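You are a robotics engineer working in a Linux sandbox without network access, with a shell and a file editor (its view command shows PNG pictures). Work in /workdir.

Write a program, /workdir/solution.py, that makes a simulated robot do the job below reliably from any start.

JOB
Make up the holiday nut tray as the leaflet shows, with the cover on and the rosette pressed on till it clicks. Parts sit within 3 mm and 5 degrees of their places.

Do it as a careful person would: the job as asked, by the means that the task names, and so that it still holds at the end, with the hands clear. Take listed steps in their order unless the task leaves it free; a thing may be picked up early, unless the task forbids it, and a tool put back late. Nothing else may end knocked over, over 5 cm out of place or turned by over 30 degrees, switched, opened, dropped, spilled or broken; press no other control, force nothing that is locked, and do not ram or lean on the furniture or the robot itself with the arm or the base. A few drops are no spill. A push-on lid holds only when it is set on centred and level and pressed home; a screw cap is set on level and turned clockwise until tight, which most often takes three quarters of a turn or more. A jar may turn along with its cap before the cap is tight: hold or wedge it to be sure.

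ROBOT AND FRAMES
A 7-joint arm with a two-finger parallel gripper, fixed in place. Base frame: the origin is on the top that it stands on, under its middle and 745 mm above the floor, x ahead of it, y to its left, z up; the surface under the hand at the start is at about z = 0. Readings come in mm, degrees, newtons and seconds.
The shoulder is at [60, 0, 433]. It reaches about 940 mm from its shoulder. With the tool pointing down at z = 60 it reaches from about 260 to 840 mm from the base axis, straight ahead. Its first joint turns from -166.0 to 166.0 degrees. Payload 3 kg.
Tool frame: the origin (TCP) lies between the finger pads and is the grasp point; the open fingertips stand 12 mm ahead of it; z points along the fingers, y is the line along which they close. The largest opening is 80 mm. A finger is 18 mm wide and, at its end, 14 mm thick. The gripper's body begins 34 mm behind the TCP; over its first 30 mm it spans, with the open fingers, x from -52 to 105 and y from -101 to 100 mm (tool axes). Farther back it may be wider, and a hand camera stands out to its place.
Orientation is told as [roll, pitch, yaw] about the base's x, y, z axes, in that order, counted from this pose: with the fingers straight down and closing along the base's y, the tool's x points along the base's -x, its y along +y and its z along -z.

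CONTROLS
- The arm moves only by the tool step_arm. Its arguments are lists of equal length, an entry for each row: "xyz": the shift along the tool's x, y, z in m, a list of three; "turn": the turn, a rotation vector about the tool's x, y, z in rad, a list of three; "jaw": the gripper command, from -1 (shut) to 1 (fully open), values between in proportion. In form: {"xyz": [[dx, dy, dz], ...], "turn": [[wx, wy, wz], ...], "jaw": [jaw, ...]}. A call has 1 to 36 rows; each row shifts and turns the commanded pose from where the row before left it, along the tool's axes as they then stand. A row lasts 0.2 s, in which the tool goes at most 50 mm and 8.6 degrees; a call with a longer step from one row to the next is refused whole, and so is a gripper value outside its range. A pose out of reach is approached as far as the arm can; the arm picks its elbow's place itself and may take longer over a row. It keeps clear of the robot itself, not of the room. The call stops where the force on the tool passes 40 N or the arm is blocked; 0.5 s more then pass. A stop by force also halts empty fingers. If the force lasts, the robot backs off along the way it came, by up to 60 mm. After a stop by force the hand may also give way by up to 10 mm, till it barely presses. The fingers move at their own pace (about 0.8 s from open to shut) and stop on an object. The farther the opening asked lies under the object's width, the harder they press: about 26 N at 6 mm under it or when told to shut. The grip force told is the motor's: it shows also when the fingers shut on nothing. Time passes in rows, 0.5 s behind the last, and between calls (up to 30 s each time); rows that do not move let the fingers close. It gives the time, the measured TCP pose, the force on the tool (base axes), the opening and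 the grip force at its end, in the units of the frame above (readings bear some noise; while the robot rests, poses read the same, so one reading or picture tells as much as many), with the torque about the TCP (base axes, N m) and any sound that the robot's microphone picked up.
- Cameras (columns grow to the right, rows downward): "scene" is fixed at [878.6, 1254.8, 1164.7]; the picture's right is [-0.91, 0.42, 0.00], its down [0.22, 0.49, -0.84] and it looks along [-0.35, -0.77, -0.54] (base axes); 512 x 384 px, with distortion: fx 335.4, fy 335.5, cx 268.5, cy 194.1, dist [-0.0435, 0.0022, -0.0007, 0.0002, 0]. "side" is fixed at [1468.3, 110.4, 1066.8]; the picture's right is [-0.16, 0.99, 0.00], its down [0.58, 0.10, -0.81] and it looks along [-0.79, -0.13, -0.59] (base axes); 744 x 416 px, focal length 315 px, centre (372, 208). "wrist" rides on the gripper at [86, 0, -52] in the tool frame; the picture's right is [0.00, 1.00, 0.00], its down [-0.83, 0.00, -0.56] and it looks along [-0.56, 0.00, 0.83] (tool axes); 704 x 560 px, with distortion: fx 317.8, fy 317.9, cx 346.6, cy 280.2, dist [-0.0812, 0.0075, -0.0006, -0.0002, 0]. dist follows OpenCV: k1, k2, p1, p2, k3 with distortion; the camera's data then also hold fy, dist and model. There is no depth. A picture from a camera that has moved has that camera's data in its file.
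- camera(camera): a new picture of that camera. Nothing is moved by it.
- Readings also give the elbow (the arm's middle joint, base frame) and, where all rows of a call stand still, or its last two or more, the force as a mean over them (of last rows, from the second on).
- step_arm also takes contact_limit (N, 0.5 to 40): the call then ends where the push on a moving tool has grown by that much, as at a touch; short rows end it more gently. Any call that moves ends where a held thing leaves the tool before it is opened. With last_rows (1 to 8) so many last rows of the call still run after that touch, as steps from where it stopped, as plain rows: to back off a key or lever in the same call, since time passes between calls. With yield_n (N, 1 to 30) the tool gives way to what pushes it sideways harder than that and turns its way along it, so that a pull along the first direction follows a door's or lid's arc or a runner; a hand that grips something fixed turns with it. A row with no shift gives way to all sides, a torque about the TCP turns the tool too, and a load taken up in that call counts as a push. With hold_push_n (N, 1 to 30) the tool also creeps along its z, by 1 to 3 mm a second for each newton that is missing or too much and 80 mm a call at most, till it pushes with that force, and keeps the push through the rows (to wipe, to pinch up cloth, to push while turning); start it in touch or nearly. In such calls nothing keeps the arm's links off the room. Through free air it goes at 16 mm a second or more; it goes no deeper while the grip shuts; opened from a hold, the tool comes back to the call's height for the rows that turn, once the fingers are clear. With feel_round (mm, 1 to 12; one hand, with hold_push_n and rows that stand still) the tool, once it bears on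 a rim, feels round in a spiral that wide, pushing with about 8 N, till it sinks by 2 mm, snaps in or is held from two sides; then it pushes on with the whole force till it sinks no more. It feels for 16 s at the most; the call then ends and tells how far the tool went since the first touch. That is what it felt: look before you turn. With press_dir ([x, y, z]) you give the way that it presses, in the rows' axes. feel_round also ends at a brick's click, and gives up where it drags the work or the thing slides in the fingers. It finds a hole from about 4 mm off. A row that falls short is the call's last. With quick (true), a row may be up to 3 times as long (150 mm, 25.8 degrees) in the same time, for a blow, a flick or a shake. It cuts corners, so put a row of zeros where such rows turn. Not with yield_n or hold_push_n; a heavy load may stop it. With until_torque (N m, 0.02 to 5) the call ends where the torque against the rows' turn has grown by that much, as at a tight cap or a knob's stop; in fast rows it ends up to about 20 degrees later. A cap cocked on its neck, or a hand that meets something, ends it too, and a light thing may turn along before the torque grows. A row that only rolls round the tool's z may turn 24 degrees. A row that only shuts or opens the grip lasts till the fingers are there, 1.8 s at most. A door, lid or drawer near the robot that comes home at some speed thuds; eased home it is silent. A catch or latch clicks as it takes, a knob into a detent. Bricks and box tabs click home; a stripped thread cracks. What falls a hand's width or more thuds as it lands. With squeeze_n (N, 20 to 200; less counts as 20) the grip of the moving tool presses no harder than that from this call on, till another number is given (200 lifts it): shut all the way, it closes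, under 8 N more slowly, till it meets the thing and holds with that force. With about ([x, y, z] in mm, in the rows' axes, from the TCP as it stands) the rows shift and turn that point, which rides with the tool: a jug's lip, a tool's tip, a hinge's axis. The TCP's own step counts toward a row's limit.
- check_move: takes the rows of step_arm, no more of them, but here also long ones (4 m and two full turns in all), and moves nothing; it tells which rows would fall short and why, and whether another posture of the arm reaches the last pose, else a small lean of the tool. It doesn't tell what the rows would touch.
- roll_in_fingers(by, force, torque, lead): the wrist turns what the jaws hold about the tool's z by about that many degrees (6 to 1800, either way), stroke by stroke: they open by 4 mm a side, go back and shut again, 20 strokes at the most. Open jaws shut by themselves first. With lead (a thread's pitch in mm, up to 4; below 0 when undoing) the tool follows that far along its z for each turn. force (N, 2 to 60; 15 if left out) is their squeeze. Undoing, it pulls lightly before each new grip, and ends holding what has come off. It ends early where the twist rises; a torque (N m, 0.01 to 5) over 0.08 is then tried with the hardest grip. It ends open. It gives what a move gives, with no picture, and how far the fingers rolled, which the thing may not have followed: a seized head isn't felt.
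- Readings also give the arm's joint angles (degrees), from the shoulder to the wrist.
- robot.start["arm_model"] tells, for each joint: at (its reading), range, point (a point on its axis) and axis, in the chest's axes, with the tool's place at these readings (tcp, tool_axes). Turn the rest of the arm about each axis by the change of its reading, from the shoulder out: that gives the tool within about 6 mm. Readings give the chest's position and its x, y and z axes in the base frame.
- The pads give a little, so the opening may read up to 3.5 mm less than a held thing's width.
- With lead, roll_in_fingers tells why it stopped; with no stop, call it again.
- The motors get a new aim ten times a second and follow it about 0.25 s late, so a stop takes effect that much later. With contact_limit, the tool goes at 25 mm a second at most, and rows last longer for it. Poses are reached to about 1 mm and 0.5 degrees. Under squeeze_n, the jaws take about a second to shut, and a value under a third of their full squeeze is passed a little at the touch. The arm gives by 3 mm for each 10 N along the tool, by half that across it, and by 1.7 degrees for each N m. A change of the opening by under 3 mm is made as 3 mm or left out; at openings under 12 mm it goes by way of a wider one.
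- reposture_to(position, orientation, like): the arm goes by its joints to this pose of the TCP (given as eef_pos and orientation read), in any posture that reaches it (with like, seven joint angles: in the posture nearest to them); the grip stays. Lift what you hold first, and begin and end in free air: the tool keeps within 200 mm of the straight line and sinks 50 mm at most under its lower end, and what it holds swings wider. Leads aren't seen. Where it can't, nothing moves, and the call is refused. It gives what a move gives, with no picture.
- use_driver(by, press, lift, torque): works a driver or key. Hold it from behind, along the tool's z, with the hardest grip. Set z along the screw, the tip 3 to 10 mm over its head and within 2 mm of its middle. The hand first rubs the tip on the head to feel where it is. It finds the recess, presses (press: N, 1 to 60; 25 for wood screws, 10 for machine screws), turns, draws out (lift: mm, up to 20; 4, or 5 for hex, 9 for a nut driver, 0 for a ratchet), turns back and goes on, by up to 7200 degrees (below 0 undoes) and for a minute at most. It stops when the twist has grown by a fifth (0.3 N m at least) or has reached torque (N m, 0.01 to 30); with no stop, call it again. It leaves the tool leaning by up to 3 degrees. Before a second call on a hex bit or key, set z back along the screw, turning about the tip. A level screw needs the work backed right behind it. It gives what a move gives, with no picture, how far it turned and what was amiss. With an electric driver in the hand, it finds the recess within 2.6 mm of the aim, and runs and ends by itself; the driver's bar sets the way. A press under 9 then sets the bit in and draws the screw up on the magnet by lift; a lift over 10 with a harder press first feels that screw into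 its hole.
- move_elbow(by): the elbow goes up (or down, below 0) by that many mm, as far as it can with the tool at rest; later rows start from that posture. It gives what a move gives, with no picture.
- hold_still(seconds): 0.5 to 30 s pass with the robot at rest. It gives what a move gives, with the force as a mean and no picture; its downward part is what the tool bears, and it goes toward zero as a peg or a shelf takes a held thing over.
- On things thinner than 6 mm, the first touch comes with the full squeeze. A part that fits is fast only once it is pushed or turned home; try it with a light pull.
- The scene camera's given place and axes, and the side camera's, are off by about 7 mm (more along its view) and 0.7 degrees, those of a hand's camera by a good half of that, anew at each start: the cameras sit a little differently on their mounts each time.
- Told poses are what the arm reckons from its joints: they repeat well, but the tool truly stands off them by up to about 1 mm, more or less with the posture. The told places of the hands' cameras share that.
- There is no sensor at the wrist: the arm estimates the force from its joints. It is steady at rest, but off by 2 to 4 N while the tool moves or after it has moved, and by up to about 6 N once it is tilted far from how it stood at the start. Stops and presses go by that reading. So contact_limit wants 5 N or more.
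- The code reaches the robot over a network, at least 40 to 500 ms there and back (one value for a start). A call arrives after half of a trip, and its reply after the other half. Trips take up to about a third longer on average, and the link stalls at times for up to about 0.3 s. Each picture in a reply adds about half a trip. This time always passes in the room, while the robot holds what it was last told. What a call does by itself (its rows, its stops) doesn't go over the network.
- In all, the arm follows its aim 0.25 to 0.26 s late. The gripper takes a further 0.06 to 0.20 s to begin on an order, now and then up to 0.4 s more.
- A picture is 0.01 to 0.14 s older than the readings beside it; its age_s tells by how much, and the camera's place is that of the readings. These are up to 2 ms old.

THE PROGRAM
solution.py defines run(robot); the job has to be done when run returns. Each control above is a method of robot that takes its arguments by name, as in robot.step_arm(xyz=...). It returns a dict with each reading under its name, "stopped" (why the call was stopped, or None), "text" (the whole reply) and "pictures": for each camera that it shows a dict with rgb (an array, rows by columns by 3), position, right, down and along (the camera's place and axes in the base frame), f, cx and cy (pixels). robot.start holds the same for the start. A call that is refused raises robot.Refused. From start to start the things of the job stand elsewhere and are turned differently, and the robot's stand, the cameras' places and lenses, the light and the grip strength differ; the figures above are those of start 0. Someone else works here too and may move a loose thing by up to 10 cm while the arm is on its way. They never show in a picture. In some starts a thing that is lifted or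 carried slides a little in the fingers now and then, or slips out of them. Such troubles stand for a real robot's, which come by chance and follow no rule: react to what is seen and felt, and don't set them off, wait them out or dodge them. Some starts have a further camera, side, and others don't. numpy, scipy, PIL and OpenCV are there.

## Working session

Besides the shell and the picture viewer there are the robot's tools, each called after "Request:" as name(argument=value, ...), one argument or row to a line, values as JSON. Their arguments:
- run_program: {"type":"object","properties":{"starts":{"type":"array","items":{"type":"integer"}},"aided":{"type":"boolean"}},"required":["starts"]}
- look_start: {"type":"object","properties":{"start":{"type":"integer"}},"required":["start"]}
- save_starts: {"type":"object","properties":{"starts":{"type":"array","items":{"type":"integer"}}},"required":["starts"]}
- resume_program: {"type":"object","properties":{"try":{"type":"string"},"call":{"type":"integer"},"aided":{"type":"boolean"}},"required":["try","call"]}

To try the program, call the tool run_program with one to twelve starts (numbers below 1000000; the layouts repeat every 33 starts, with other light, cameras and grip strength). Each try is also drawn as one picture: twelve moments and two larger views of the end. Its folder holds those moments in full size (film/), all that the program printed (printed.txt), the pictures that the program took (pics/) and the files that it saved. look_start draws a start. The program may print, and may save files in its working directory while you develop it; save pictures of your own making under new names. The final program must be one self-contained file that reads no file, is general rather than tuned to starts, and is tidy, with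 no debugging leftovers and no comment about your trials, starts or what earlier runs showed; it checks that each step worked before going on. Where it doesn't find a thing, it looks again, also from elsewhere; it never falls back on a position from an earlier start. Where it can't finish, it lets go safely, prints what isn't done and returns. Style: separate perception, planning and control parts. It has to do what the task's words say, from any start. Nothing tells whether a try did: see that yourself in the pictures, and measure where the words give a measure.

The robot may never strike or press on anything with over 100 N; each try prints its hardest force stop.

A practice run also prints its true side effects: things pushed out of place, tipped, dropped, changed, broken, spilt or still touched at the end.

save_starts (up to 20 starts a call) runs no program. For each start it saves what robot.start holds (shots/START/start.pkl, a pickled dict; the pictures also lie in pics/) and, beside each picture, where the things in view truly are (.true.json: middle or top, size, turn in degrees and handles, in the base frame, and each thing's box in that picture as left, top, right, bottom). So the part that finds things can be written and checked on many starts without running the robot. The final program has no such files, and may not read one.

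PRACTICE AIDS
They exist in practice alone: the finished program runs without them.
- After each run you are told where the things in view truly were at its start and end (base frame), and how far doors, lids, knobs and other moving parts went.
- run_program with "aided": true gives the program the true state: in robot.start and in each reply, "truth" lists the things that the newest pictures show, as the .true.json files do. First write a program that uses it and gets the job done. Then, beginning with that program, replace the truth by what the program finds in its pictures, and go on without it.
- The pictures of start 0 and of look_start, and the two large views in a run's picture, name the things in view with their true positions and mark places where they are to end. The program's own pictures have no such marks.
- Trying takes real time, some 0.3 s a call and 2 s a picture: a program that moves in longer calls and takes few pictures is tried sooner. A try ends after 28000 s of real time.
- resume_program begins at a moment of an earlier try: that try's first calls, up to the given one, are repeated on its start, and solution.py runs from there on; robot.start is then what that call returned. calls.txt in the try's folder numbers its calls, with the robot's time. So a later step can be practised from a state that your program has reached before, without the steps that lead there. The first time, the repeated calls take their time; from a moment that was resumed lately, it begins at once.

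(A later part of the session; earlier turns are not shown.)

View /workdir/runs/052_start39/film.png

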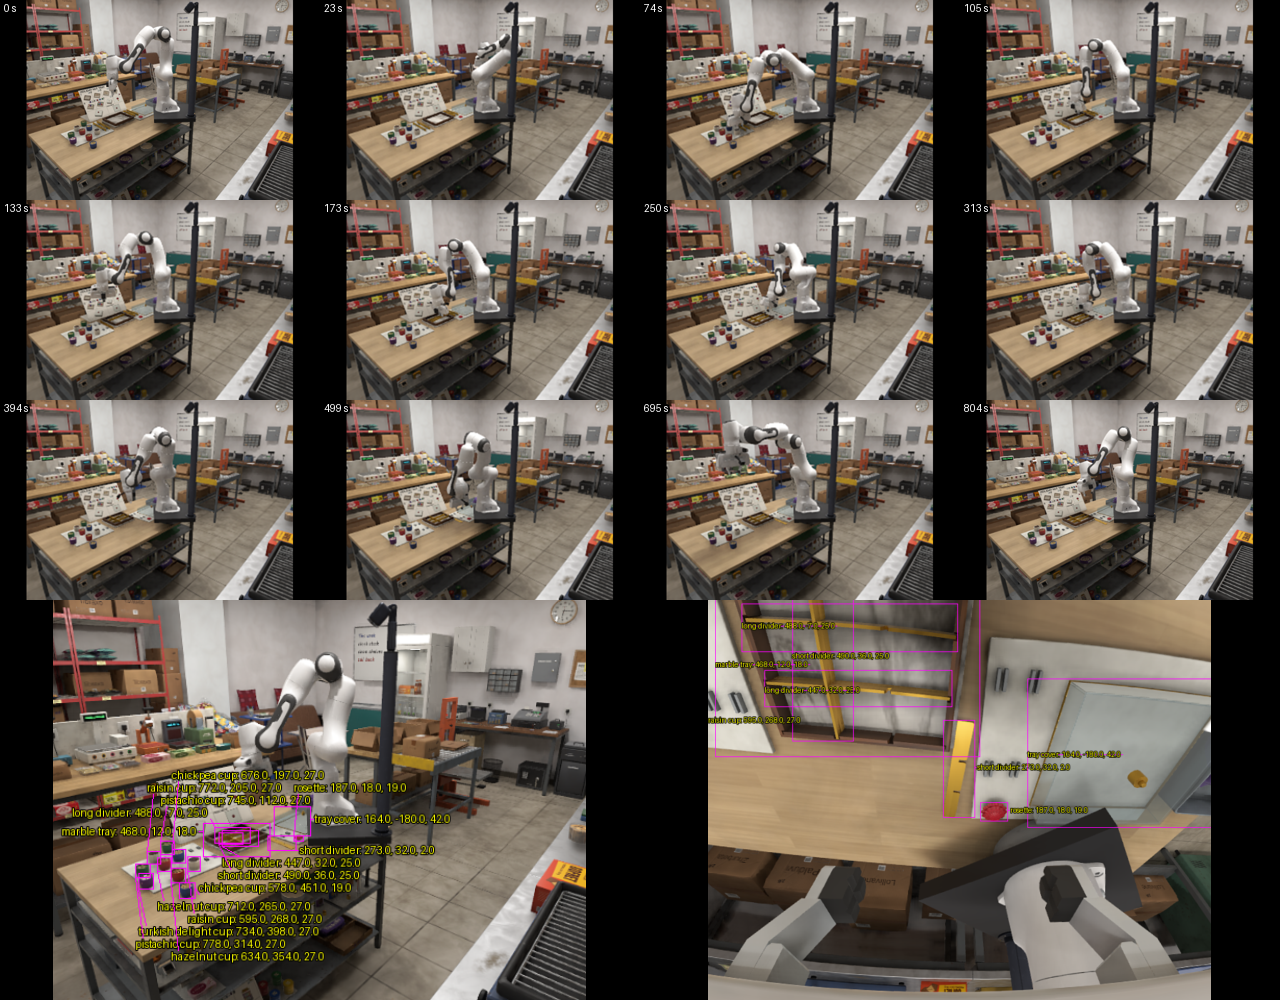

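```bash
cd /workdir && W=170 ./ev 052_start17 285 650 | head -120; grep -n "def grounded" -A32 src/*.py; grep -n "def flat_pose" -A8 src/*.py
```

```text
 286.9 #149 INJECT gap 21.4 1
 289.8 #151 PRINT Setback: the short divider slipped out of the fingers.
 304.4 #161 recognise short divider True 3 [407.7,-89.2,12.4] err[1.7,0.8,1.4] tilt 10.0/0 dyaw -0.3
 310.9 #163 POSTURE True [-140,0,123,125,-11,0,8] [-124,0,107,125,-10,0,8]
 314.9 #164 POSTURE True [-17,20,0,75,0,85,-3] [-17,20,0,75,0,85,-3]
 331.4 #173 recognise short divider True 3 [406.3,-90.5,11] err[0.3,-0.5,0] tilt 0.0/0 dyaw -0.2
 331.4 #173 PRINT Setback: no way was found to take the short divider.
 353.7 #179 stop row 12: contact [456.9,-141.5,34.3] F [2.2,-0.4,-0.4] gap 0.0
 356.9 #180 stop row 18: contact [408.2,-93.7,34.2] F [0.9,-1.3,3.1] gap 0.0
 363.7 #181 DRAG True [357.6,-42.7,11]
 380.5 #190 recognise short divider True 3 [367.8,-50.8,11] err[0.8,0.2,0] tilt 0.0/0 dyaw -0.2
 380.5 #190 PRINT Setback: no way was found to take the short divider.
 387.8 #193 POSTURE True [-75,0,78,125,47,0,-34] [-74,0,77,125,45,1,-32]
 391.0 #194 POSTURE True [3,20,0,75,0,85,13] [3,20,0,75,0,85,13]
 391.0 #195 plan short divider cost102 [311,-9,30,-37,0,0] -> [396,3,44,31,0,0] 9.0
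 395.8 #198 fit short divider q0.97 [0.97] shown1.00 moved [-0.2,-0.2,0,-0.1,0,0] err[1.1,0.2,0] tilt 0.1/0 dyaw -0.2
 395.8 #199 plan short divider cost101 [311,-9,29,-37,0,0] -> [396,3,44,31,0,0] 9.0
 399.0 #201 stop row 11: contact [369.8,-48.5,48.3] F [1.6,1,-0.6] gap 10.0
 403.6 #202 PRINT Setback: the fingers met something on the way to the short divider.
 405.6 #204 plan short divider cost110 [313,-9,29,143,0,0] -> [396,3,44,31,0,0] 9.0
 412.8 #207 fit short divider q0.98 [0.98] shown1.00 moved [0.3,0.5,0.1,0.1,0,0] err[0.6,0,0] tilt 0.0/0 dyaw -0.2
 412.8 #208 plan short divider cost102 [313,-10,30,143,0,0] -> [396,3,44,31,0,0] 9.0
 415.8 #210 stop row 11: contact [368.4,-51.7,48.1] F [1.3,0.2,1.9] gap 9.9
 420.2 #211 PRINT Setback: the fingers met something on the way to the short divider.
 422.2 #213 plan short divider cost118 [313,-10,31,143,-8,0] -> [396,3,45,31,-8,0] 9.0
 424.9 #216 fit short divider q0.98 [0.98] shown1.00 moved [0.8,0,0,0,0,0] err[0,0.6,0] tilt 0.0/0 dyaw -0.2
 424.9 #217 plan short divider cost118 [312,-9,31,143,-8,0] -> [396,3,45,31,-8,0] 9.0
 428.1 #219 stop row 12: contact [368.4,-53.2,47.3] F [0.6,0.3,1.4] gap 10.0
 432.8 #220 PRINT Setback: the fingers met something on the way to the short divider.
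 434.9 #222 plan short divider cost131 [310,-9,31,-37,-8,0] -> [396,3,45,31,-8,0] 9.0
 442.1 #225 fit short divider q0.98 [0.98] shown1.00 moved [-1.3,-0.5,0,0,0,0] err[1.3,0,0] tilt 0.0/0 dyaw -0.2
 442.1 #226 plan short divider cost117 [312,-9,31,-37,8,0] -> [396,3,45,31,8,0] 9.0
 445.6 #229 fit short divider q0.97 [0.97] shown1.00 moved [0.4,0,0,-0.1,0,0] err[1,0.4,0] tilt 0.1/0 dyaw -0.1
 445.6 #230 plan short divider cost118 [311,-9,31,-37,8,0] -> [396,3,45,31,8,0] 9.0
 448.7 #232 stop row 11: contact [370.2,-52,49.5] F [-0.9,1.6,-0.7] gap 10.0
 453.0 #233 PRINT Setback: the fingers met something on the way to the short divider.
 454.9 #235 plan short divider cost125 [311,-9,31,-37,-8,0] -> [396,3,45,31,-8,0] 9.0
 457.7 #238 fit short divider q0.98 [0.98] shown1.00 moved [-0.4,0.1,0,0.1,0,-0.1] err[1.3,0,0] tilt 0.0/0 dyaw -0.2
 457.7 #239 plan short divider cost125 [312,-9,31,-37,-8,0] -> [396,3,45,31,-8,0] 9.0
 460.9 #241 stop row 12: contact [365.9,-48.3,46.3] F [-0.5,0.8,-0.2] gap 9.9
 465.7 #242 PRINT Setback: the fingers met something on the way to the short divider.
 470.7 #245 POSTURE True [32,0,-18,125,104,0,-43] [32,0,-19,125,103,0,-41]
 474.1 #246 POSTURE True [13,20,0,75,0,85,61] [14,20,-1,75,0,85,61]
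 474.1 #247 plan short divider cost134 [313,-10,31,143,8,0] -> [396,3,45,31,8,0] 9.0
 481.3 #250 fit short divider q0.97 [0.97] shown1.00 moved [0.6,0.6,0.1,-0.1,0,0] err[0.4,0,0] tilt 0.1/0 dyaw -0.2
 485.2 #252 POSTURE True [7,0,-27,125,-105,0,-47] [5,0,-25,125,-106,0,-47]
 488.7 #253 POSTURE True [-20,20,0,75,0,85,-152] [-21,20,1,75,0,85,-153]
 488.7 #253 plan short divider cost134 [313,-10,31,143,8,0] -> [396,3,45,31,8,0] 9.0
 493.5 #256 fit short divider q0.98 [0.98] shown1.00 moved [0.1,-0.2,0,0.1,0,0] err[0.5,0.2,0] tilt 0.0/0 dyaw -0.2
 497.5 #258 POSTURE True [-13,0,-8,125,-96,0,-59] [-13,0,-9,125,-97,0,-58]
 500.7 #259 POSTURE True [-22,20,0,75,0,85,-155] [-24,20,2,75,-1,85,-155]
 500.7 #259 plan short divider cost134 [313,-9,31,143,8,0] -> [396,3,45,31,8,0] 9.0
 505.5 #262 fit short divider q0.98 [0.98] shown1.00 moved [-0.4,0.2,0,0,0,0] err[0.7,-0.2,0] tilt 0.0/0 dyaw -0.2
 507.8 #264 stop row 12: contact [367.1,-50.6,46.4] F [1.5,-0.4,1.4] gap 9.9
 512.6 #265 PRINT Setback: the fingers met something on the way to the short divider.
 517.4 #268 POSTURE True [-12,0,-10,125,-104,0,-52] [-13,0,-9,125,-102,0,-53]
 520.8 #269 POSTURE True [-22,20,0,75,0,85,-155] [-24,20,2,75,-1,85,-155]
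 540.7 #274 stop row 10: contact [417.9,-102,34.3] F [-0.9,1,-0.6] gap 0.0
 543.4 #275 stop row 8: contact [406.6,-91.7,34.2] F [1.7,2.4,2.8] gap 0.0
 548.2 #276 DRAG True [356.4,-40.9,11]
 562.5 #285 recognise short divider True 3 [356.6,-40.7,11] err[0.6,0.3,0] tilt 0.0/0 dyaw 0.4
 562.5 #285 PRINT Setback: no way was found to take the short divider.
 566.7 #287 plan short divider cost99 [298,-8,30,-39,0,0] -> [396,3,44,31,0,0] 16
 570.5 #290 fit short divider q0.98 [0.98] shown1.00 moved [-0.6,-0.5,0,0,0,0] err[1.4,0.2,0] tilt 0.0/0 dyaw 0.4
 570.5 #291 plan short divider cost98 [299,-8,30,-39,0,0] -> [396,3,44,31,0,0] 16
 573.7 #293 stop row 11: contact [356.6,-39.9,48.3] F [1.1,1.1,-1.4] gap 15.9
 578.1 #294 PRINT Setback: the fingers met something on the way to the short divider.
 580.1 #296 plan short divider cost107 [301,-8,30,141,0,0] -> [396,3,44,31,0,0] 16
 587.3 #299 fit short divider q0.98 [0.98] shown1.00 moved [0.4,0.6,0,0,0,0] err[0.7,0.1,0] tilt 0.0/0 dyaw 0.4
 587.3 #300 plan short divider cost98 [300,-8,30,141,0,0] -> [396,3,44,31,0,0] 16
 590.5 #302 stop row 11: contact [357.7,-41.7,48.2] F [1.6,0.5,1.3] gap 15.9
 594.9 #303 PRINT Setback: the fingers met something on the way to the short divider.
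 596.9 #305 plan short divider cost113 [300,-8,31,141,-8,0] -> [396,3,45,31,-8,0] 16
 599.6 #308 fit short divider q0.98 [0.98] shown1.00 moved [0.6,0,0,0,0,0] err[0.2,0.5,0] tilt 0.0/0 dyaw 0.4
 599.6 #309 plan short divider cost117 [298,-8,31,-39,8,0] -> [396,3,45,31,8,0] 16
 607.5 #312 fit short divider q0.98 [0.98] shown1.00 moved [-1.1,-0.5,0,0,0,0] err[1.3,0.1,0] tilt 0.0/0 dyaw 0.4
 607.5 #313 plan short divider cost120 [301,-8,31,141,-8,0] -> [396,3,45,31,-8,0] 16
 615.3 #316 fit short divider q0.98 [0.98] shown1.00 moved [0.9,0.4,0,0,0,0] err[0.4,0.4,0] tilt 0.0/0 dyaw 0.4
 617.6 #318 stop row 11: contact [359.3,-43.5,49.5] F [1,0.4,-1.3] gap 15.9
 621.9 #319 PRINT Setback: the fingers met something on the way to the short divider.
 623.9 #321 plan short divider cost117 [298,-8,31,-39,8,0] -> [396,3,45,31,8,0] 16
 631.2 #324 fit short divider q0.98 [0.98] shown1.00 moved [-0.8,-0.4,0,0,0,0] err[1.2,0.2,0.1] tilt 0.0/0 dyaw 0.4
 631.2 #325 plan short divider cost121 [299,-8,31,-39,-8,0] -> [396,3,45,31,-8,0] 16
 634.5 #327 stop row 12: contact [354.6,-38.6,45.9] F [0.8,0.7,1.3] gap 15.9
 639.3 #328 PRINT Setback: the fingers met something on the way to the short divider.
 641.3 #329 PRINT Stopping: the short divider could not be put in its place.
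 645.2 #331 PRINT Not done: short divider,red cup,blue cup,green cup,white cup,purple cup,white cup,green cup,blue cup,red cup,cover,rosette.
 645.2 #331 JUDGE BAD worst 471.2 short divider 63.8,red cup 285.5,blue cup 190.7,green cup 205.2,white cup 230.1,purple cup 471.2,white cup 303.1,green cup 342.1,blue cu
src/25_eyes.py:210:def grounded(pose):
src/25_eyes.py-211-    """A divider's pose, stood upright or laid flat on a board or on the table if it is close to that."""
src/25_eyes.py-212-    middle, roll = moved(pose, DIVIDER_HEIGHT / 2 * UP), 90 * np.sign(pose[2, 1])
src/25_eyes.py-213-    for floor in (BOARD_TOP, 0):
src/25_eyes.py-214-        if tilt(pose) < 6 and abs(pose[2, 3] - floor) < 3.5:
src/25_eyes.py-215-            return levelled(pose, floor)
src/25_eyes.py-216-        if abs(tilt(pose) - 90) < 16 and abs(pose[2, 0]) < 0.025 and -1 < middle[2] - floor < 4.5:
src/25_eyes.py-217-            return flat_pose(middle, heading(pose[:3, 0]), floor, roll)
src/25_eyes.py-218-    return pose
src/25_eyes.py-219-
src/25_eyes.py-220-
src/25_eyes.py-221-def nearest_alike(pose, other):
src/25_eyes.py-222-    """The pose or its half turn, whichever is turned more like the other."""
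src/25_eyes.py-223-    return pose if pose[:3, 0] @ other[:3, 0] > 0 else pose @ turn(z=180)
src/00_head.py:191:def flat_pose(middle, yaw, floor, roll=90):
src/00_head.py-192-    """The pose of a divider that lies on its side at this spot."""
src/00_head.py-193-    return (shift(*middle[:2], floor + DIVIDER_THICKNESS / 2) @ turn(z=yaw) @ turn(x=roll)
src/00_head.py-194-            @ shift(z=-DIVIDER_HEIGHT / 2))
src/00_head.py-195-
src/00_head.py-196-
src/00_head.py-197-Step = collections.namedtuple("Step", "kind variety seat")
src/00_head.py-198-
src/00_head.py-199-
```

View /workdir/runs/052_start17/film.png

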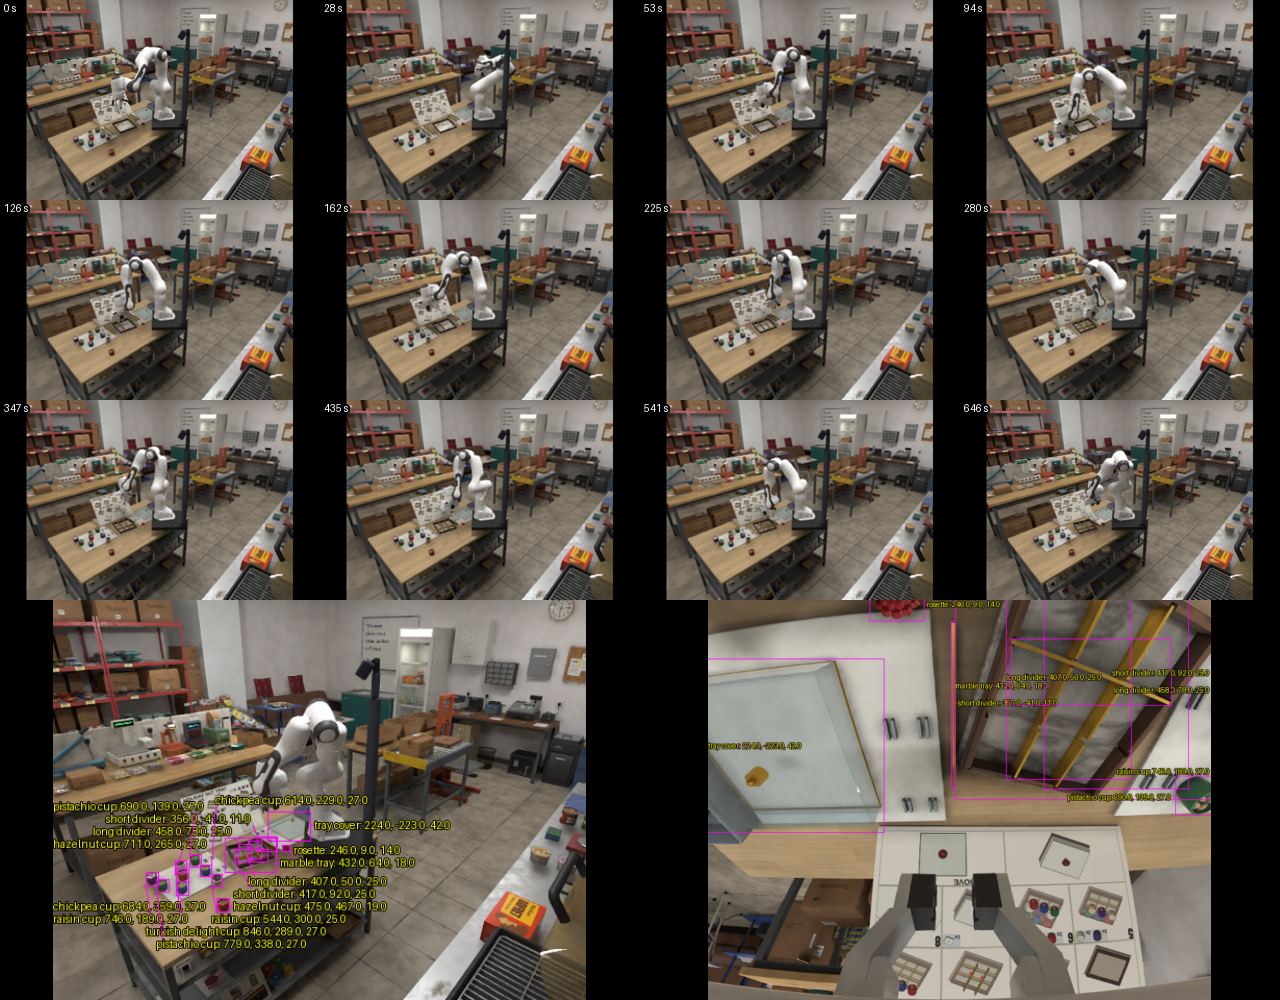

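```bash
cd /workdir && cat src/25_eyes.py
```

```text
# =============================================================================
# Perception: keeping track of the scene
# =============================================================================

WORK_AREA = ((-250, -750), (1050, 750))

# By how many mm and degrees, along and about its own axes, a part may be off in the fingers.
HOLD_SPREAD = {"divider": (3, 1, 0.5, 0.1, 3, 1), "cup": (0.8, 1, 5, 1, 12, 0.01),
               "cover": (2, 2, 2, 3, 3, 4), "rosette": (0.8, 1, 3, 2, 8, 0.01)}
# And by how many it may be off its seat after it was put there.
SEAT_SPREAD = {"divider": (0.01, 0.3, 6, 0.01, 3, 0.15), "cup": (5, 5, 0.6, 2, 2, 0.01),
               "cover": (3, 3, 5, 2, 2, 2), "rosette": (0.6, 0.6, 4, 3, 3, 0.01)}
# How a divider stands in the frame of its seat when its notches or one of its ends have caught.
CAUGHT_DIVIDER = [shift(z=11), shift(z=11) @ turn(y=7), shift(z=11) @ turn(y=-7)]
# The heights at which a part that was moved or dropped is looked for standing.
FLOORS = {"divider": (), "cup": (BOARD_TOP,), "rosette": (BOARD_TOP, 60), "cover": (5, 20, TRAY_TOP, 50)}


def hides(block, eye, points):
    """Whether the box round a block stands between the eye and any of the points."""
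    rays = points - eye
    bounds = np.array([block.min(axis=0), block.max(axis=0)]) - eye
    shares = bounds[:, None] / np.where(rays == 0, 1e-9, rays)
    enter, leave = shares.min(axis=0).max(axis=1), shares.max(axis=0).min(axis=1)
    return bool(np.any((enter < leave) & (enter < 0.98) & (leave > 0)))


def is_good(part, fit):
    """Whether a fit shows the part. Of a cup on its side the mouth tells little."""
    return fit.quality >= GOOD_FIT[part.kind] or (part.kind == "cup" and tilt(fit.pose) > 45
                                                  and fit.scores[0] > 0.65)


def area_round(point, reach):
    return point[:2] - reach, point[:2] + reach


class Eyes:
    """Keeps the scene up to date from pictures of the wrist camera."""

    def __init__(self, camera, scene):
        self.camera, self.scene = camera, scene

    def sights(self, views, part):
        """The views, each with the pixels in which nothing hides this part, or the cover's knob."""
        points = moved(part.pose, part_blocks(part)[0]) if part.kind == "cover" else part_points(part)
        sights = []
        for view in views:
            covers = list(BASE_BLOCKS)
            for other in self.scene.parts:
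                if other is not part:
                    back = inverse(other.pose)
                    eye, local = moved(back, view.pose[:3, 3]), moved(back, points)
                    covers += [moved(other.pose, block) for block in part_blocks(other)
                               if hides(block, eye, local)]
            sights.append((view, view.clear(covers)))
        return sights

    def fit(self, part, views, slack=6):
        sights = self.sights(views, part)
        if part.kind == "tray":
            cups = [other for other in self.scene.parts if other.kind == "cup" and other.placed]
            if len(cups) < 9:
                return fit_part(part, levelled(part.pose), sights, slack)
            return fit_part(part, levelled(part.pose), [(view, view.clear()) for view in views], slack,
                            shape=full_tray_looks(part, cups))
        if part.placed and part.kind == "cover":
            return fit_part(part, levelled(part.pose, TRAY_FLOOR), sights, slack, 0.1, 0.2,
                            looks(part.kind, part.variety, True))
        if part.kind == "divider":      # from above its height does not show
            whole = fit_part(part, grounded(part.pose), sights, slack, 0.2, 0.3)
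            if part.is_racked or part.has_fallen:
                return whole
            return fit_part(part, whole.pose, sights, 2, 0.2, 0.3, looks(part.kind, part.variety, True))
        fit = fit_part(part, part.pose, sights, slack)
        if part.kind == "rosette":
            fit = fit_part(part, right_way_up(fit.pose, sights), sights, 2)
        floor = min((0, BOARD_TOP, TRAY_FLOOR), key=lambda z: abs(z - fit.pose[2, 3]))
        if part.is_round and tilt(fit.pose) < 10 and abs(floor - fit.pose[2, 3]) < 4:
            standing = fit_part(part, levelled(fit.pose, floor), sights, 4, 0.1, 0.3)
            if standing.quality > fit.quality - 0.08:
                return standing
        return fit

    def track(self, part, views, slack=6):
        """Refines a part's pose. False if the pictures do not show it there."""
        fit = self.fit(part, views, slack)
        in_sight = fit.shown > 0.2 or (fit.shown > 0.08 and fit.quality > 0.75 and max(fit.doubt[:2]) < 0.9)
        lined_up = part.is_racked and fit.scores[0] > 0.9      # a divider's ends may mirror the board
        if not ((is_good(part, fit) or lined_up) and in_sight):
            return False
        self.scene.move(part, fit.pose)
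        return True

    def seat_error(self, part, seat, views):
        """How far the pictures show a part to be off its seat; infinite if it is nowhere near."""
        seat = seat if part.is_round else nearest_alike(seat, part.pose)
        sights = self.sights(views, part)
        least = 0.7 if part.kind == "divider" else 0.85 * GOOD_FIT[part.kind]
        for start in [np.eye(4)] + (CAUGHT_DIVIDER if part.kind == "divider" else []):
            fit = Fit(looks(part.kind, part.variety, True), seat @ start, sights,
                      SEAT_SPREAD[part.kind], (5, 3.5, 2.5, 1.5, 0.5), PIVOT[part.kind])
            if fit.quality >= least and fit.shown >= 0.1:
                break
        else:
            return np.inf
        sunk = max(0.0, (seat - fit.pose)[2, 3])        # no part lies lower than its seat
        part.pose = shift(z=sunk) @ fit.pose
        if part.kind != "cup":
            points = box_corners(part_boxes(part))
            return length(moved(part.pose, points) - moved(seat, points)).max()
        if tilt(part.pose) > 4 or abs(part.pose[2, 3] - TRAY_FLOOR) > 2.5:
            return np.inf
        part.pose = levelled(part.pose @ shift(z=PIVOT["cup"]), TRAY_FLOOR)
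        return length((part.pose - seat)[:2, 3])

    def is_free(self, part, middle):
        """Whether a part can be at this point: not within another one or behind the leaflet."""
        if self.scene.leaflet is not None:
            sheet, width = self.scene.leaflet
            along, behind, _ = moved(inverse(levelled(sheet)), middle)
            if abs(along) < width / 2 and behind > 0:
                return False
        for other in self.scene.parts:
            if other is part or other.kind == "tray":
                continue
            if other.kind == "cover":
                distance = length(moved(other.pose, [0, 0, KNOB_TOP - 8]) - middle)
            else:
                distance = box_distance(part_boxes(other), moved(inverse(other.pose), [middle]))[0]
            if distance < (2 if part.kind == "divider" else 10) + 6 * (part.kind == other.kind):
                return False
        return True

    def take_stock(self, views):
        """Adds the missing parts that the pictures show. Gives the spots where one might be."""
        sights, doubtful = [(view, view.clear()) for view in views], []
        for kind, varieties in (("cup", ["red", "blue", "green", "purple"]), ("cup", ["white"]),
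                                ("divider", DIVIDER_LENGTH), ("cover", [""]), ("rosette", [""])):
            missing = [variety for variety in varieties if (kind, variety) in self.scene.missing()]
            for variety, fit in candidates(kind, missing, sights, WORK_AREA) if missing and sights else []:
                part = Part(kind, variety, fit.pose)
                if (kind, variety) in self.scene.missing() and self.is_free(part, part.middle):
                    if is_good(part, fit):
                        self.scene.parts.append(part)
                        self.scene.racks += [levelled(part.pose, BOARD_TOP)] * (kind == "divider")
                        if variety == "long":
                            self.scene.midline = part.middle
                    else:
                        doubtful.append((fit.quality, part.middle))
        return [spot for quality, spot in sorted(doubtful, key=lambda pair: -pair[0]) if quality > 0.25]

    def recognise(self, part, views, area):
        """Looks in an area for a part that is no longer where it was."""
        sights = [(view, view.clear()) for view in views]
        if not sights:
            return False
        if part.kind == "tray":
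            pose = find_tray(sights, area)
            if pose is not None:
                self.scene.move(part, nearest_alike(pose, part.pose))
            return pose is not None and self.track(part, views)

        def credible(fit):
            probes = [(x, 0, part.height / 2) for x in ((-70, 70) if part.kind == "divider" else (0,))]
            return (is_good(part, fit) and fit.shown > 0.3
                    and any(self.is_free(part, point) for point in moved(fit.pose, probes)))

        fits = [fit for floor in FLOORS[part.kind]
                for _, fit in candidates(part.kind, [part.variety], sights, area, floor) if credible(fit)]
        if part.is_round and len(views) > 1 and all(fit.quality < 0.75 for fit in fits):
            fits += filter(credible, fallen_fits(part, sights, area, functools.partial(self.is_free, part)))
        if part.kind == "divider" and len(views) > 1:
            fits += filter(credible, loose_divider_fits(part, sights, area))
        if fits:
            pose = max(fits, key=lambda fit: fit.quality).pose
            pose = right_way_up(pose, sights) if part.kind == "rosette" else pose
            pose = grounded(pose) if part.kind == "divider" else pose
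            part.pose = pose if part.is_round else nearest_alike(pose, part.pose)
        return bool(fits)

    def check_neighbours(self, part, view):
        """Updates the loose parts next to this one that have left their places."""
        for other in self.scene.parts:
            if other is not part and not other.placed and other.is_round \
                    and length(other.middle - part.middle) < 160:
                fit = self.fit(other, [view])
                if fit.shown > 0.5 and fit.quality < 0.7 * GOOD_FIT[other.kind]:
                    self.recognise(other, [view], area_round(other.middle, 140))

    def in_hand(self, part, view):
        """The fit of the held part. It may have slid; that it has swung too takes clear evidence."""
        sights, spread = [(view, view.clear(()))], np.array(HOLD_SPREAD[part.kind])
        pivot = moved(inverse(part.pose), view.tool[:3, 3])[2]

        def fitted(swung, spread, shape=looks(part.kind, part.variety)):
            start = view.tool @ turn(y=swung) @ inverse(view.tool) @ part.pose
            return Fit(shape, start, sights, spread, (7, 5, 3.5, 2.5, 1.5, 0.5), pivot)

        unswung = spread * [1, 1, 1, 1, 1 if part.kind == "cover" else 0.02, 1]
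        slid = fitted(0, unswung)
        if part.kind == "divider":      # seen edge on, its swing does not show
            return max(slid, fitted(0, unswung, glancing_looks(part.variety)), key=lambda fit: fit.scores[0])
        if slid.quality > 0.8:
            return slid
        swung = max((fitted(angle, spread) for angle in (0, 12, -12, 25, -25)), key=lambda fit: fit.quality)
        return swung if swung.quality > max(0.65, slid.quality + 0.15) else slid


def grounded(pose):
    """A divider's pose, stood upright or laid flat on a board or on the table if it is close to that."""
    middle, roll = moved(pose, DIVIDER_HEIGHT / 2 * UP), 90 * np.sign(pose[2, 1])
    for floor in (BOARD_TOP, 0):
        if tilt(pose) < 6 and abs(pose[2, 3] - floor) < 3.5:
            return levelled(pose, floor)
        if abs(tilt(pose) - 90) < 16 and abs(pose[2, 0]) < 0.025 and -1 < middle[2] - floor < 4.5:
            return flat_pose(middle, heading(pose[:3, 0]), floor, roll)
    return pose


def nearest_alike(pose, other):
    """The pose or its half turn, whichever is turned more like the other."""
    return pose if pose[:3, 0] @ other[:3, 0] > 0 else pose @ turn(z=180)
```

```bash
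cd /workdir && cat dev/rl.py && cat dev/hooks.py && grep -n "def loose_divider_fits" -B2 -A60 src/20_detect.py && cat dev/t_loose.py | head -40
```

```text
from env import *
class Run:
    def __init__(s,name):
        s.dir=sorted(glob.glob(f'/workdir/runs/*{name}'))[-1]; s.log=pickle.load(open(s.dir+'/log.pkl','rb')); s.cam=None
        s.v={v['n']:v for v in s.log['views']}
    def file(s,n): return sorted(glob.glob(s.dir+'/pics/*_wrist.png'),key=lambda f:int(f.split('/')[-1].split('_')[0]))[1:][list(s.v).index(n)]
    def at(s,n):
        r=s.v[n]; pic=dict(r['pic'],rgb=cv2.imread(s.file(n))[...,::-1].copy())
        if s.cam is None:
            s.cam=Camera(pic,r['pose']); s.cam.seat,s.cam.cast,s.cam.correction,s.cam.calibrated=s.log['seat'],s.log['cast'],s.log['correction'],True
        sc=Scene(); sc.leaflet=r['leaflet']; sc.held=None; sc.free_spots=list(r.get('spots') or [])
        for k,v,pose,placed,held in r['parts']:
            p=Part(k,v,pose.copy()); p.placed=placed; sc.parts.append(p)
            if k=='tray': sc.tray=p
            if held: sc.held=p
        r0=next((r for r in s.v.values() if sum(p[0]=='divider' for p in r['parts'])==4),None); sc.midline=next((p[2][:3,3] for p in r0["parts"] if p[1]=="long"),None) if r0 else None; sc.racks=[levelled(p[2],BOARD_TOP) for p in r0['parts'] if p[0]=='divider'] if r0 else []
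        return View(s.cam,pic,r['gap']),sc,Eyes(s.cam,sc)
    def truth(s,n): return truth_parts(s.v[n]['truth'] or [])
    def calls(s,a,b):
        for n,name,kw,r in s.log['calls']:
            if a<=n<=b: print(n,r['time'],kw.get('xyz'),{k:v for k,v in kw.items() if k not in('xyz','turn','jaw')},r['eef_pos'],r['orientation'],'F',r['contact_force'],'T',r['ft_torque'],'gap',r['finger_gap'],(r['stopped'] or '')[:60],r.get('heard') or '')
def nearest(sc,kind,point): return min((p for p in sc.parts if p.kind==kind),key=lambda p:length(p.middle-point))
# ---- dev hooks ----
import pickle as _pk, time as _time
_LOG=dict(views=[],events=[],calls=[]); _COL={'hazelnut':'red','chickpea':'blue','pistachio':'green','raisin':'white','turkish':'purple'}
_S=dict(job=None,truth=None,n=0)
def _t(): return _S['job'].arm.state['time']
def _ev(*a): _LOG['events'].append('%6.1f #%d '%(_t(),_S['n'])+' '.join(str(x) for x in a))
def _r(v,n=1): return np.round(np.asarray(v,float),n).tolist()
def _err(part,pose=None):
    pose=part.pose if pose is None else pose; mid=moved(pose,[0,0,part.height/2]); best=None
    for t in _S['truth'] or []:
        n=t['name'].split()
        if n[-1]==part.kind and (part.kind not in('cup','divider') or _COL.get(n[0],n[0])==part.variety):
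            d=mid-np.array(t['centre'])
            if best is None or length(d)<length(best[0]): best=d,t
    if best is None: return ''
    return 'err%s tilt %.1f/%s'%(_r(best[0]),tilt(pose),best[1]['tilt'])+('' if part.is_round else ' dyaw %.1f'%((heading(pose[:3,0])-best[1]['yaw']+90)%180-90))
class _Robot:
    def __init__(s,r): s.r=r; s.start=r.start; s.Refused=r.Refused
    def __getattr__(s,name):
        def call(**kw):
            _S['n']+=1
            try: rep=getattr(s.r,name)(**kw)
            except s.Refused as e: _ev('REFUSED',name,str(e)[:200]); raise
            if name=='camera': _S['truth']=rep.get('truth'); _S['pic']=_S['n']
            elif name=='check_move':
                if 'fall short' in rep['text']: _ev('check',len(kw['xyz']),rep['text'][:230].replace('\n',' '))
            else:
                _LOG['calls'].append((_S['n'],name,{k:(len(v) if k in('xyz','turn','jaw') else v) for k,v in kw.items()},{k:v for k,v in rep.items() if k not in('truth','pictures','text')}))
                if rep.get('stopped') or rep.get('heard'): _ev('stop',str(rep.get('stopped')).replace('the force on the tool changed by as much as was asked','contact').split(';')[0][:90],'heard',rep.get('heard'),rep['eef_pos'],'F',rep['contact_force'],'gap',rep['finger_gap'])
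            return rep
        return call
def _wrap(cls,name,after):
    f=getattr(cls,name)
    def g(self,*a,**k):
        r=f(self,*a,**k); after(self,r,*a,**k); return r
    setattr(cls,name,g)
def _pic(self,r):
    j=_S['job']
    _LOG['views'].append(dict(n=_S['n'],pic={k:v for k,v in r.items() if k!='rgb'},gap=self.gap,pose=self.pose,truth=_S['truth'],
        parts=[(p.kind,p.variety,p.pose.copy(),p.placed,p is j.held) for p in j.scene.parts],leaflet=j.scene.leaflet,spots=list(j.scene.free_spots),hold=j.hold,came_by=j.came_by,fitted={k:j.scene.parts.index(p) for k,p in j.fitted.items()},opening=self.opening))
_wrap(Arm,'picture',_pic)
_wrap(Eyes,'fit',lambda s,f,p,*a,**k:_ev('  fit',p,'q%.2f'%f.quality,_r(f.scores,2),'shown%.2f'%f.shown,'moved',_r(motion_of(inverse(p.pose)@f.pose)),_err(p,f.pose)) if f.quality<0.45 or p is not None and not (p.is_round and _S.get('nb')) else None)
_cn=Eyes.check_neighbours
def _cn2(s,*a): _S['nb']=1; _cn(s,*a); _S['nb']=0
Eyes.check_neighbours=_cn2
_wrap(Eyes,'in_hand',lambda s,f,p,v:_ev('  hand',p,'q%.2f'%f.quality,_r(f.scores,2),'slid',_r(motion_of(inverse(p.pose)@f.pose)),'doubt',_r(f.doubt),_err(p,f.pose),'gap',v.opening))
_wrap(Eyes,'recognise',lambda s,r,p,v,a:_ev('  recognise',p,r,len(v),_r(p.middle),_err(p)))
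_wrap(Arm,'press',lambda s,r,*a,**k:_ev("PRESS",s.state['text'][s.state['text'].find('finger_force'):].replace('\n',' ')[-330:]))
_wrap(Eyes,'take_stock',lambda s,r,v:_ev('stock',not s.scene.missing(),_r(r,0),len(v),len(s.scene.parts),'mount',_r(s.camera.mount[:3,3]),'leaflet',s.scene.leaflet and _r(list(s.scene.leaflet[0][:3,3])+[s.scene.leaflet[1]],0)))
_wrap(Job,'plan',lambda s,p,*a:_ev('ASIDE tilt%.0f->%.0f'%(tilt(p.part.pose),tilt(p.release@inverse(p.grip))) if p.aside else 'plan',p.part,'cost%.0f'%p.cost,_r(polar(p.tool),0),'->',_r(polar(p.release),0),p.opening))
_wrap(Job,'travel',lambda s,r,g:None if r else _ev('NOWAY',_r(polar(s.arm.aim),0),'->',_r(polar(g),0),_r(s.arm.posture,0)))
_fi=Fit.__init__
def _fi2(s,*a,**k): _fi(s,*a,**k); _S['fit']=s
Fit.__init__=_fi2
_wrap(Job,'drag_out',lambda s,r,p:_ev('DRAG',r,_r(p.middle)))
_wrap(Job,'nudge',lambda s,r,*a:_ev('NUDGE',r))
_wrap(Arm,'take_posture',lambda s,r,p:_ev('POSTURE',r,_r(p,0),_r(s.posture,0)))
_wrap(Eyes,'seat_error',lambda s,r,p,seat,v:_ev('SITS',p,'%.1f'%r,'q%.2f'%_S['fit'].quality,_r(_S['fit'].scores,2),'shown%.2f'%_S['fit'].shown,_r(motion_of(inverse(seat if p.is_round else nearest_alike(seat,p.pose))@_S['fit'].pose)),_err(p,_S['fit'].pose)))
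_print=print
def print(*a): _ev('PRINT',*a); _print('%.0fs'%_t(),*a)
_init=Job.__init__
def _init2(s,r): _init(s,r); _S['job']=s
Job.__init__=_init2
def _judge(T):
    tr=[t for t in T if t['name']=='marble tray']
    if not tr: return 'JUDGE no tray'
    tr=tr[0]; P=shift(*tr['centre'][:2])@turn(z=tr['yaw']); out=[]; worst=0
    for st in leaflet_steps():
        want=moved(P@st.seat,[0,0,Part(st.kind,st.variety,P).height/2]) if st.kind!='cover' else moved(P,[0,0,48])
        c=[t for t in T if t['name'].split()[-1]==st.kind and (st.kind not in('cup','divider') or _COL.get(t['name'].split()[0],t['name'].split()[0])==st.variety)]
        d=min([length(want-t['centre']) for t in c],default=99); worst=max(worst,d)
        if d>2.2: out.append('%s %.1f'%(name(st),d))
    return 'JUDGE %s worst %.1f %s'%('OK' if worst<3 else 'BAD',worst,', '.join(out))
def _final(robot):
    T=robot.camera(camera='wrist').get('truth') if 'truth' in robot.start else None
    r=_judge(T) if T else ''; _ev(r); return r
_run=run
def run(robot):
    t0=_time.process_time()
    try: _run(_Robot(robot))
    except Exception:
        import traceback; _print(traceback.format_exc()[-900:])
    _print(_final(robot))
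    j=_S['job']; _LOG['cast']=j.camera.cast; _LOG['seat']=j.camera.seat; _LOG['correction']=j.camera.correction
    _pk.dump(_LOG,open('log.pkl','wb')); open('events.txt','w').write('\n'.join(_LOG['events'])+'\n')
    _print('calls',_S['n'],'pics',len(_LOG['views']),'cpu %.0f'%(_time.process_time()-t0))
#RESUME
201-
202-
203:def loose_divider_fits(divider, sights, area):
204-    """Fits of a divider that may stand or lie anywhere, also across other things."""
205-    fits = []
206-    for z in (8, 26, 44):
207-        mosaic = Mosaic(sights, area, z, 3, ["gold"])
208-        spots = mosaic.peaks("gold", strip_pattern, 96, range(0, 180, 3), 0.2, 8)
209-        for spot, roll in itertools.product(spots, (0, 90)):
210-            near = showing(sights, spot[:3, 3], 60)
211-            start = spot @ shift(z=z) @ turn(x=roll) @ shift(z=-DIVIDER_HEIGHT / 2)
212-            variety, fit = divider_fit(start, near, loose=True)
213-            if variety == divider.variety and fit.shown > 1:
214-                fit.pose = notched(fit.pose, variety, near)
215-                fits.append(fit)
216-    return fits
217-
218-
219-def candidates(kind, varieties, sights, area, floor=BOARD_TOP):
220-    """Fits of parts of this kind that stand on a floor of about this height, the surest first."""
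221-    if kind == "divider":
222-        mosaic = Mosaic(sights, area, floor + 12, 3, ["gold"])
223-        tries = [("", spot) for spot in mosaic.peaks("gold", strip_pattern, 96, range(0, 180, 3), 0.2, 8)]
224-    elif kind == "cup":
225-        mosaic, floor = Mosaic(sights, area, floor + 33, 2, varieties), floor - 3
226-        tries = [(variety, spot) for variety in varieties
227-                 for spot in mosaic.peaks(variety, cup_pattern, 26, [0], 0.2, 12)]
228-    elif kind == "rosette":
229-        mosaic, floor = Mosaic(sights, area, floor + 9, 2, ["red"]), floor - 3
230-        tries = [("", spot) for spot in mosaic.peaks("red", spot_pattern(ROSETTE_RADIUS), 38, [0], 0.25, 5)]
231-    else:
232-        mosaic = Mosaic(sights, area, floor + 54, 2, ["gold"])
233-        tries = [("", spot) for spot in mosaic.peaks("gold", spot_pattern(KNOB_RADIUS), 26, [0], 0.3, 4)]
234-    found = []
235-    for variety, spot in tries:
236-        pose = spot @ shift(z=floor)
237-        part = Part(kind, variety, pose)
238-        near = showing(sights, part.middle, 60 if kind == "divider" else 0)
239-        if kind == "cover":
240-            found += [("", fit) for fit in cover_fits(part, pose, near)]
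241-        elif kind == "divider":
242-            found.append(divider_fit(pose, near))
243-        else:
244-            found.append((variety, fit_part(part, pose, near, 7)))
245-    return sorted((pair for pair in found if pair[0] in varieties), key=lambda pair: -pair[1].quality)
246-
247-
248-def right_way_up(pose, sights):
249-    """A rosette's pose, or that turned over, as the dark socket in its stem shows or does not."""
250-    other = pose @ shift(z=ROSETTE_PROFILE[0][1] + ROSETTE_PROFILE[1][1]) @ turn(x=180)
251-    upright, inverted = sorted((pose, other), key=tilt)
252-    offsets = np.array([(x, y, 0) for x in range(-4, 5) for y in range(-4, 5)])
253-    probes = moved(inverted, offsets[:, None] + np.vstack([ring(1.5, 0, 6), ring(6, 0, 12)]))
254-    contrasts = []
255-    for view, clear in showing(sights, inverted[:3, 3]):
256-        pixels = view.project(probes)[0]
257-        if unit(inverted[:3, 3] - view.pose[:3, 3]) @ inverted[:3, 2] > 0.5 and sample(clear, pixels).all():
258-            red = sample(view.smooth, pixels)[..., 0]
259-            contrasts.append((red[:, :6].mean(axis=1) / np.percentile(red[:, 6:], 20, axis=1)).min())
260-    if min(contrasts, default=1) < 0.7:
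261-        return inverted
262-    return upright if min(contrasts, default=0) > 0.85 else pose
263-
from rl import *
R=Run('031_start45'); ns=[k for k in R.v if 120<k<=136]; print(ns)
vs=[R.at(n)[0] for n in ns]; v,sc,e=R.at(ns[-1])
T=[p for p in R.truth(ns[-1]) if p.kind=='divider']; print([(str(p),p.middle.round(),round(tilt(p.pose))) for p in T])
d=[p for p in sc.parts if p.kind=='divider' and length(p.middle-[461.3,43.2,19])<2][0]
sights=[(v,v.clear()) for v in vs[:3]]; area=area_round(d.middle,200)
for z in (8,26,44):
    m=Mosaic(sights,area,z,3,['gold'])
    for spot in m.peaks("gold", strip_pattern, 96, range(0, 180, 3), 0.2, 6):
        for roll in (0,90):
            near=showing(sights,spot[:3,3],60)
            var,fit=divider_fit(spot@shift(z=z)@turn(x=roll)@shift(z=-11),near,True)
            print(z,spot[:2,3],round(heading(spot[:3,0])),roll,var,moved(fit.pose,[0,0,11]).round(),round(tilt(fit.pose)),'q%.2f'%fit.quality,np.round(fit.scores,2),round(fit.shown,2))
cv2.imwrite('/tmp/l.png',np.hstack([cv2.resize(v.rgb[...,::-1],None,fx=0.6,fy=0.6) for v in vs[:3]]))
```

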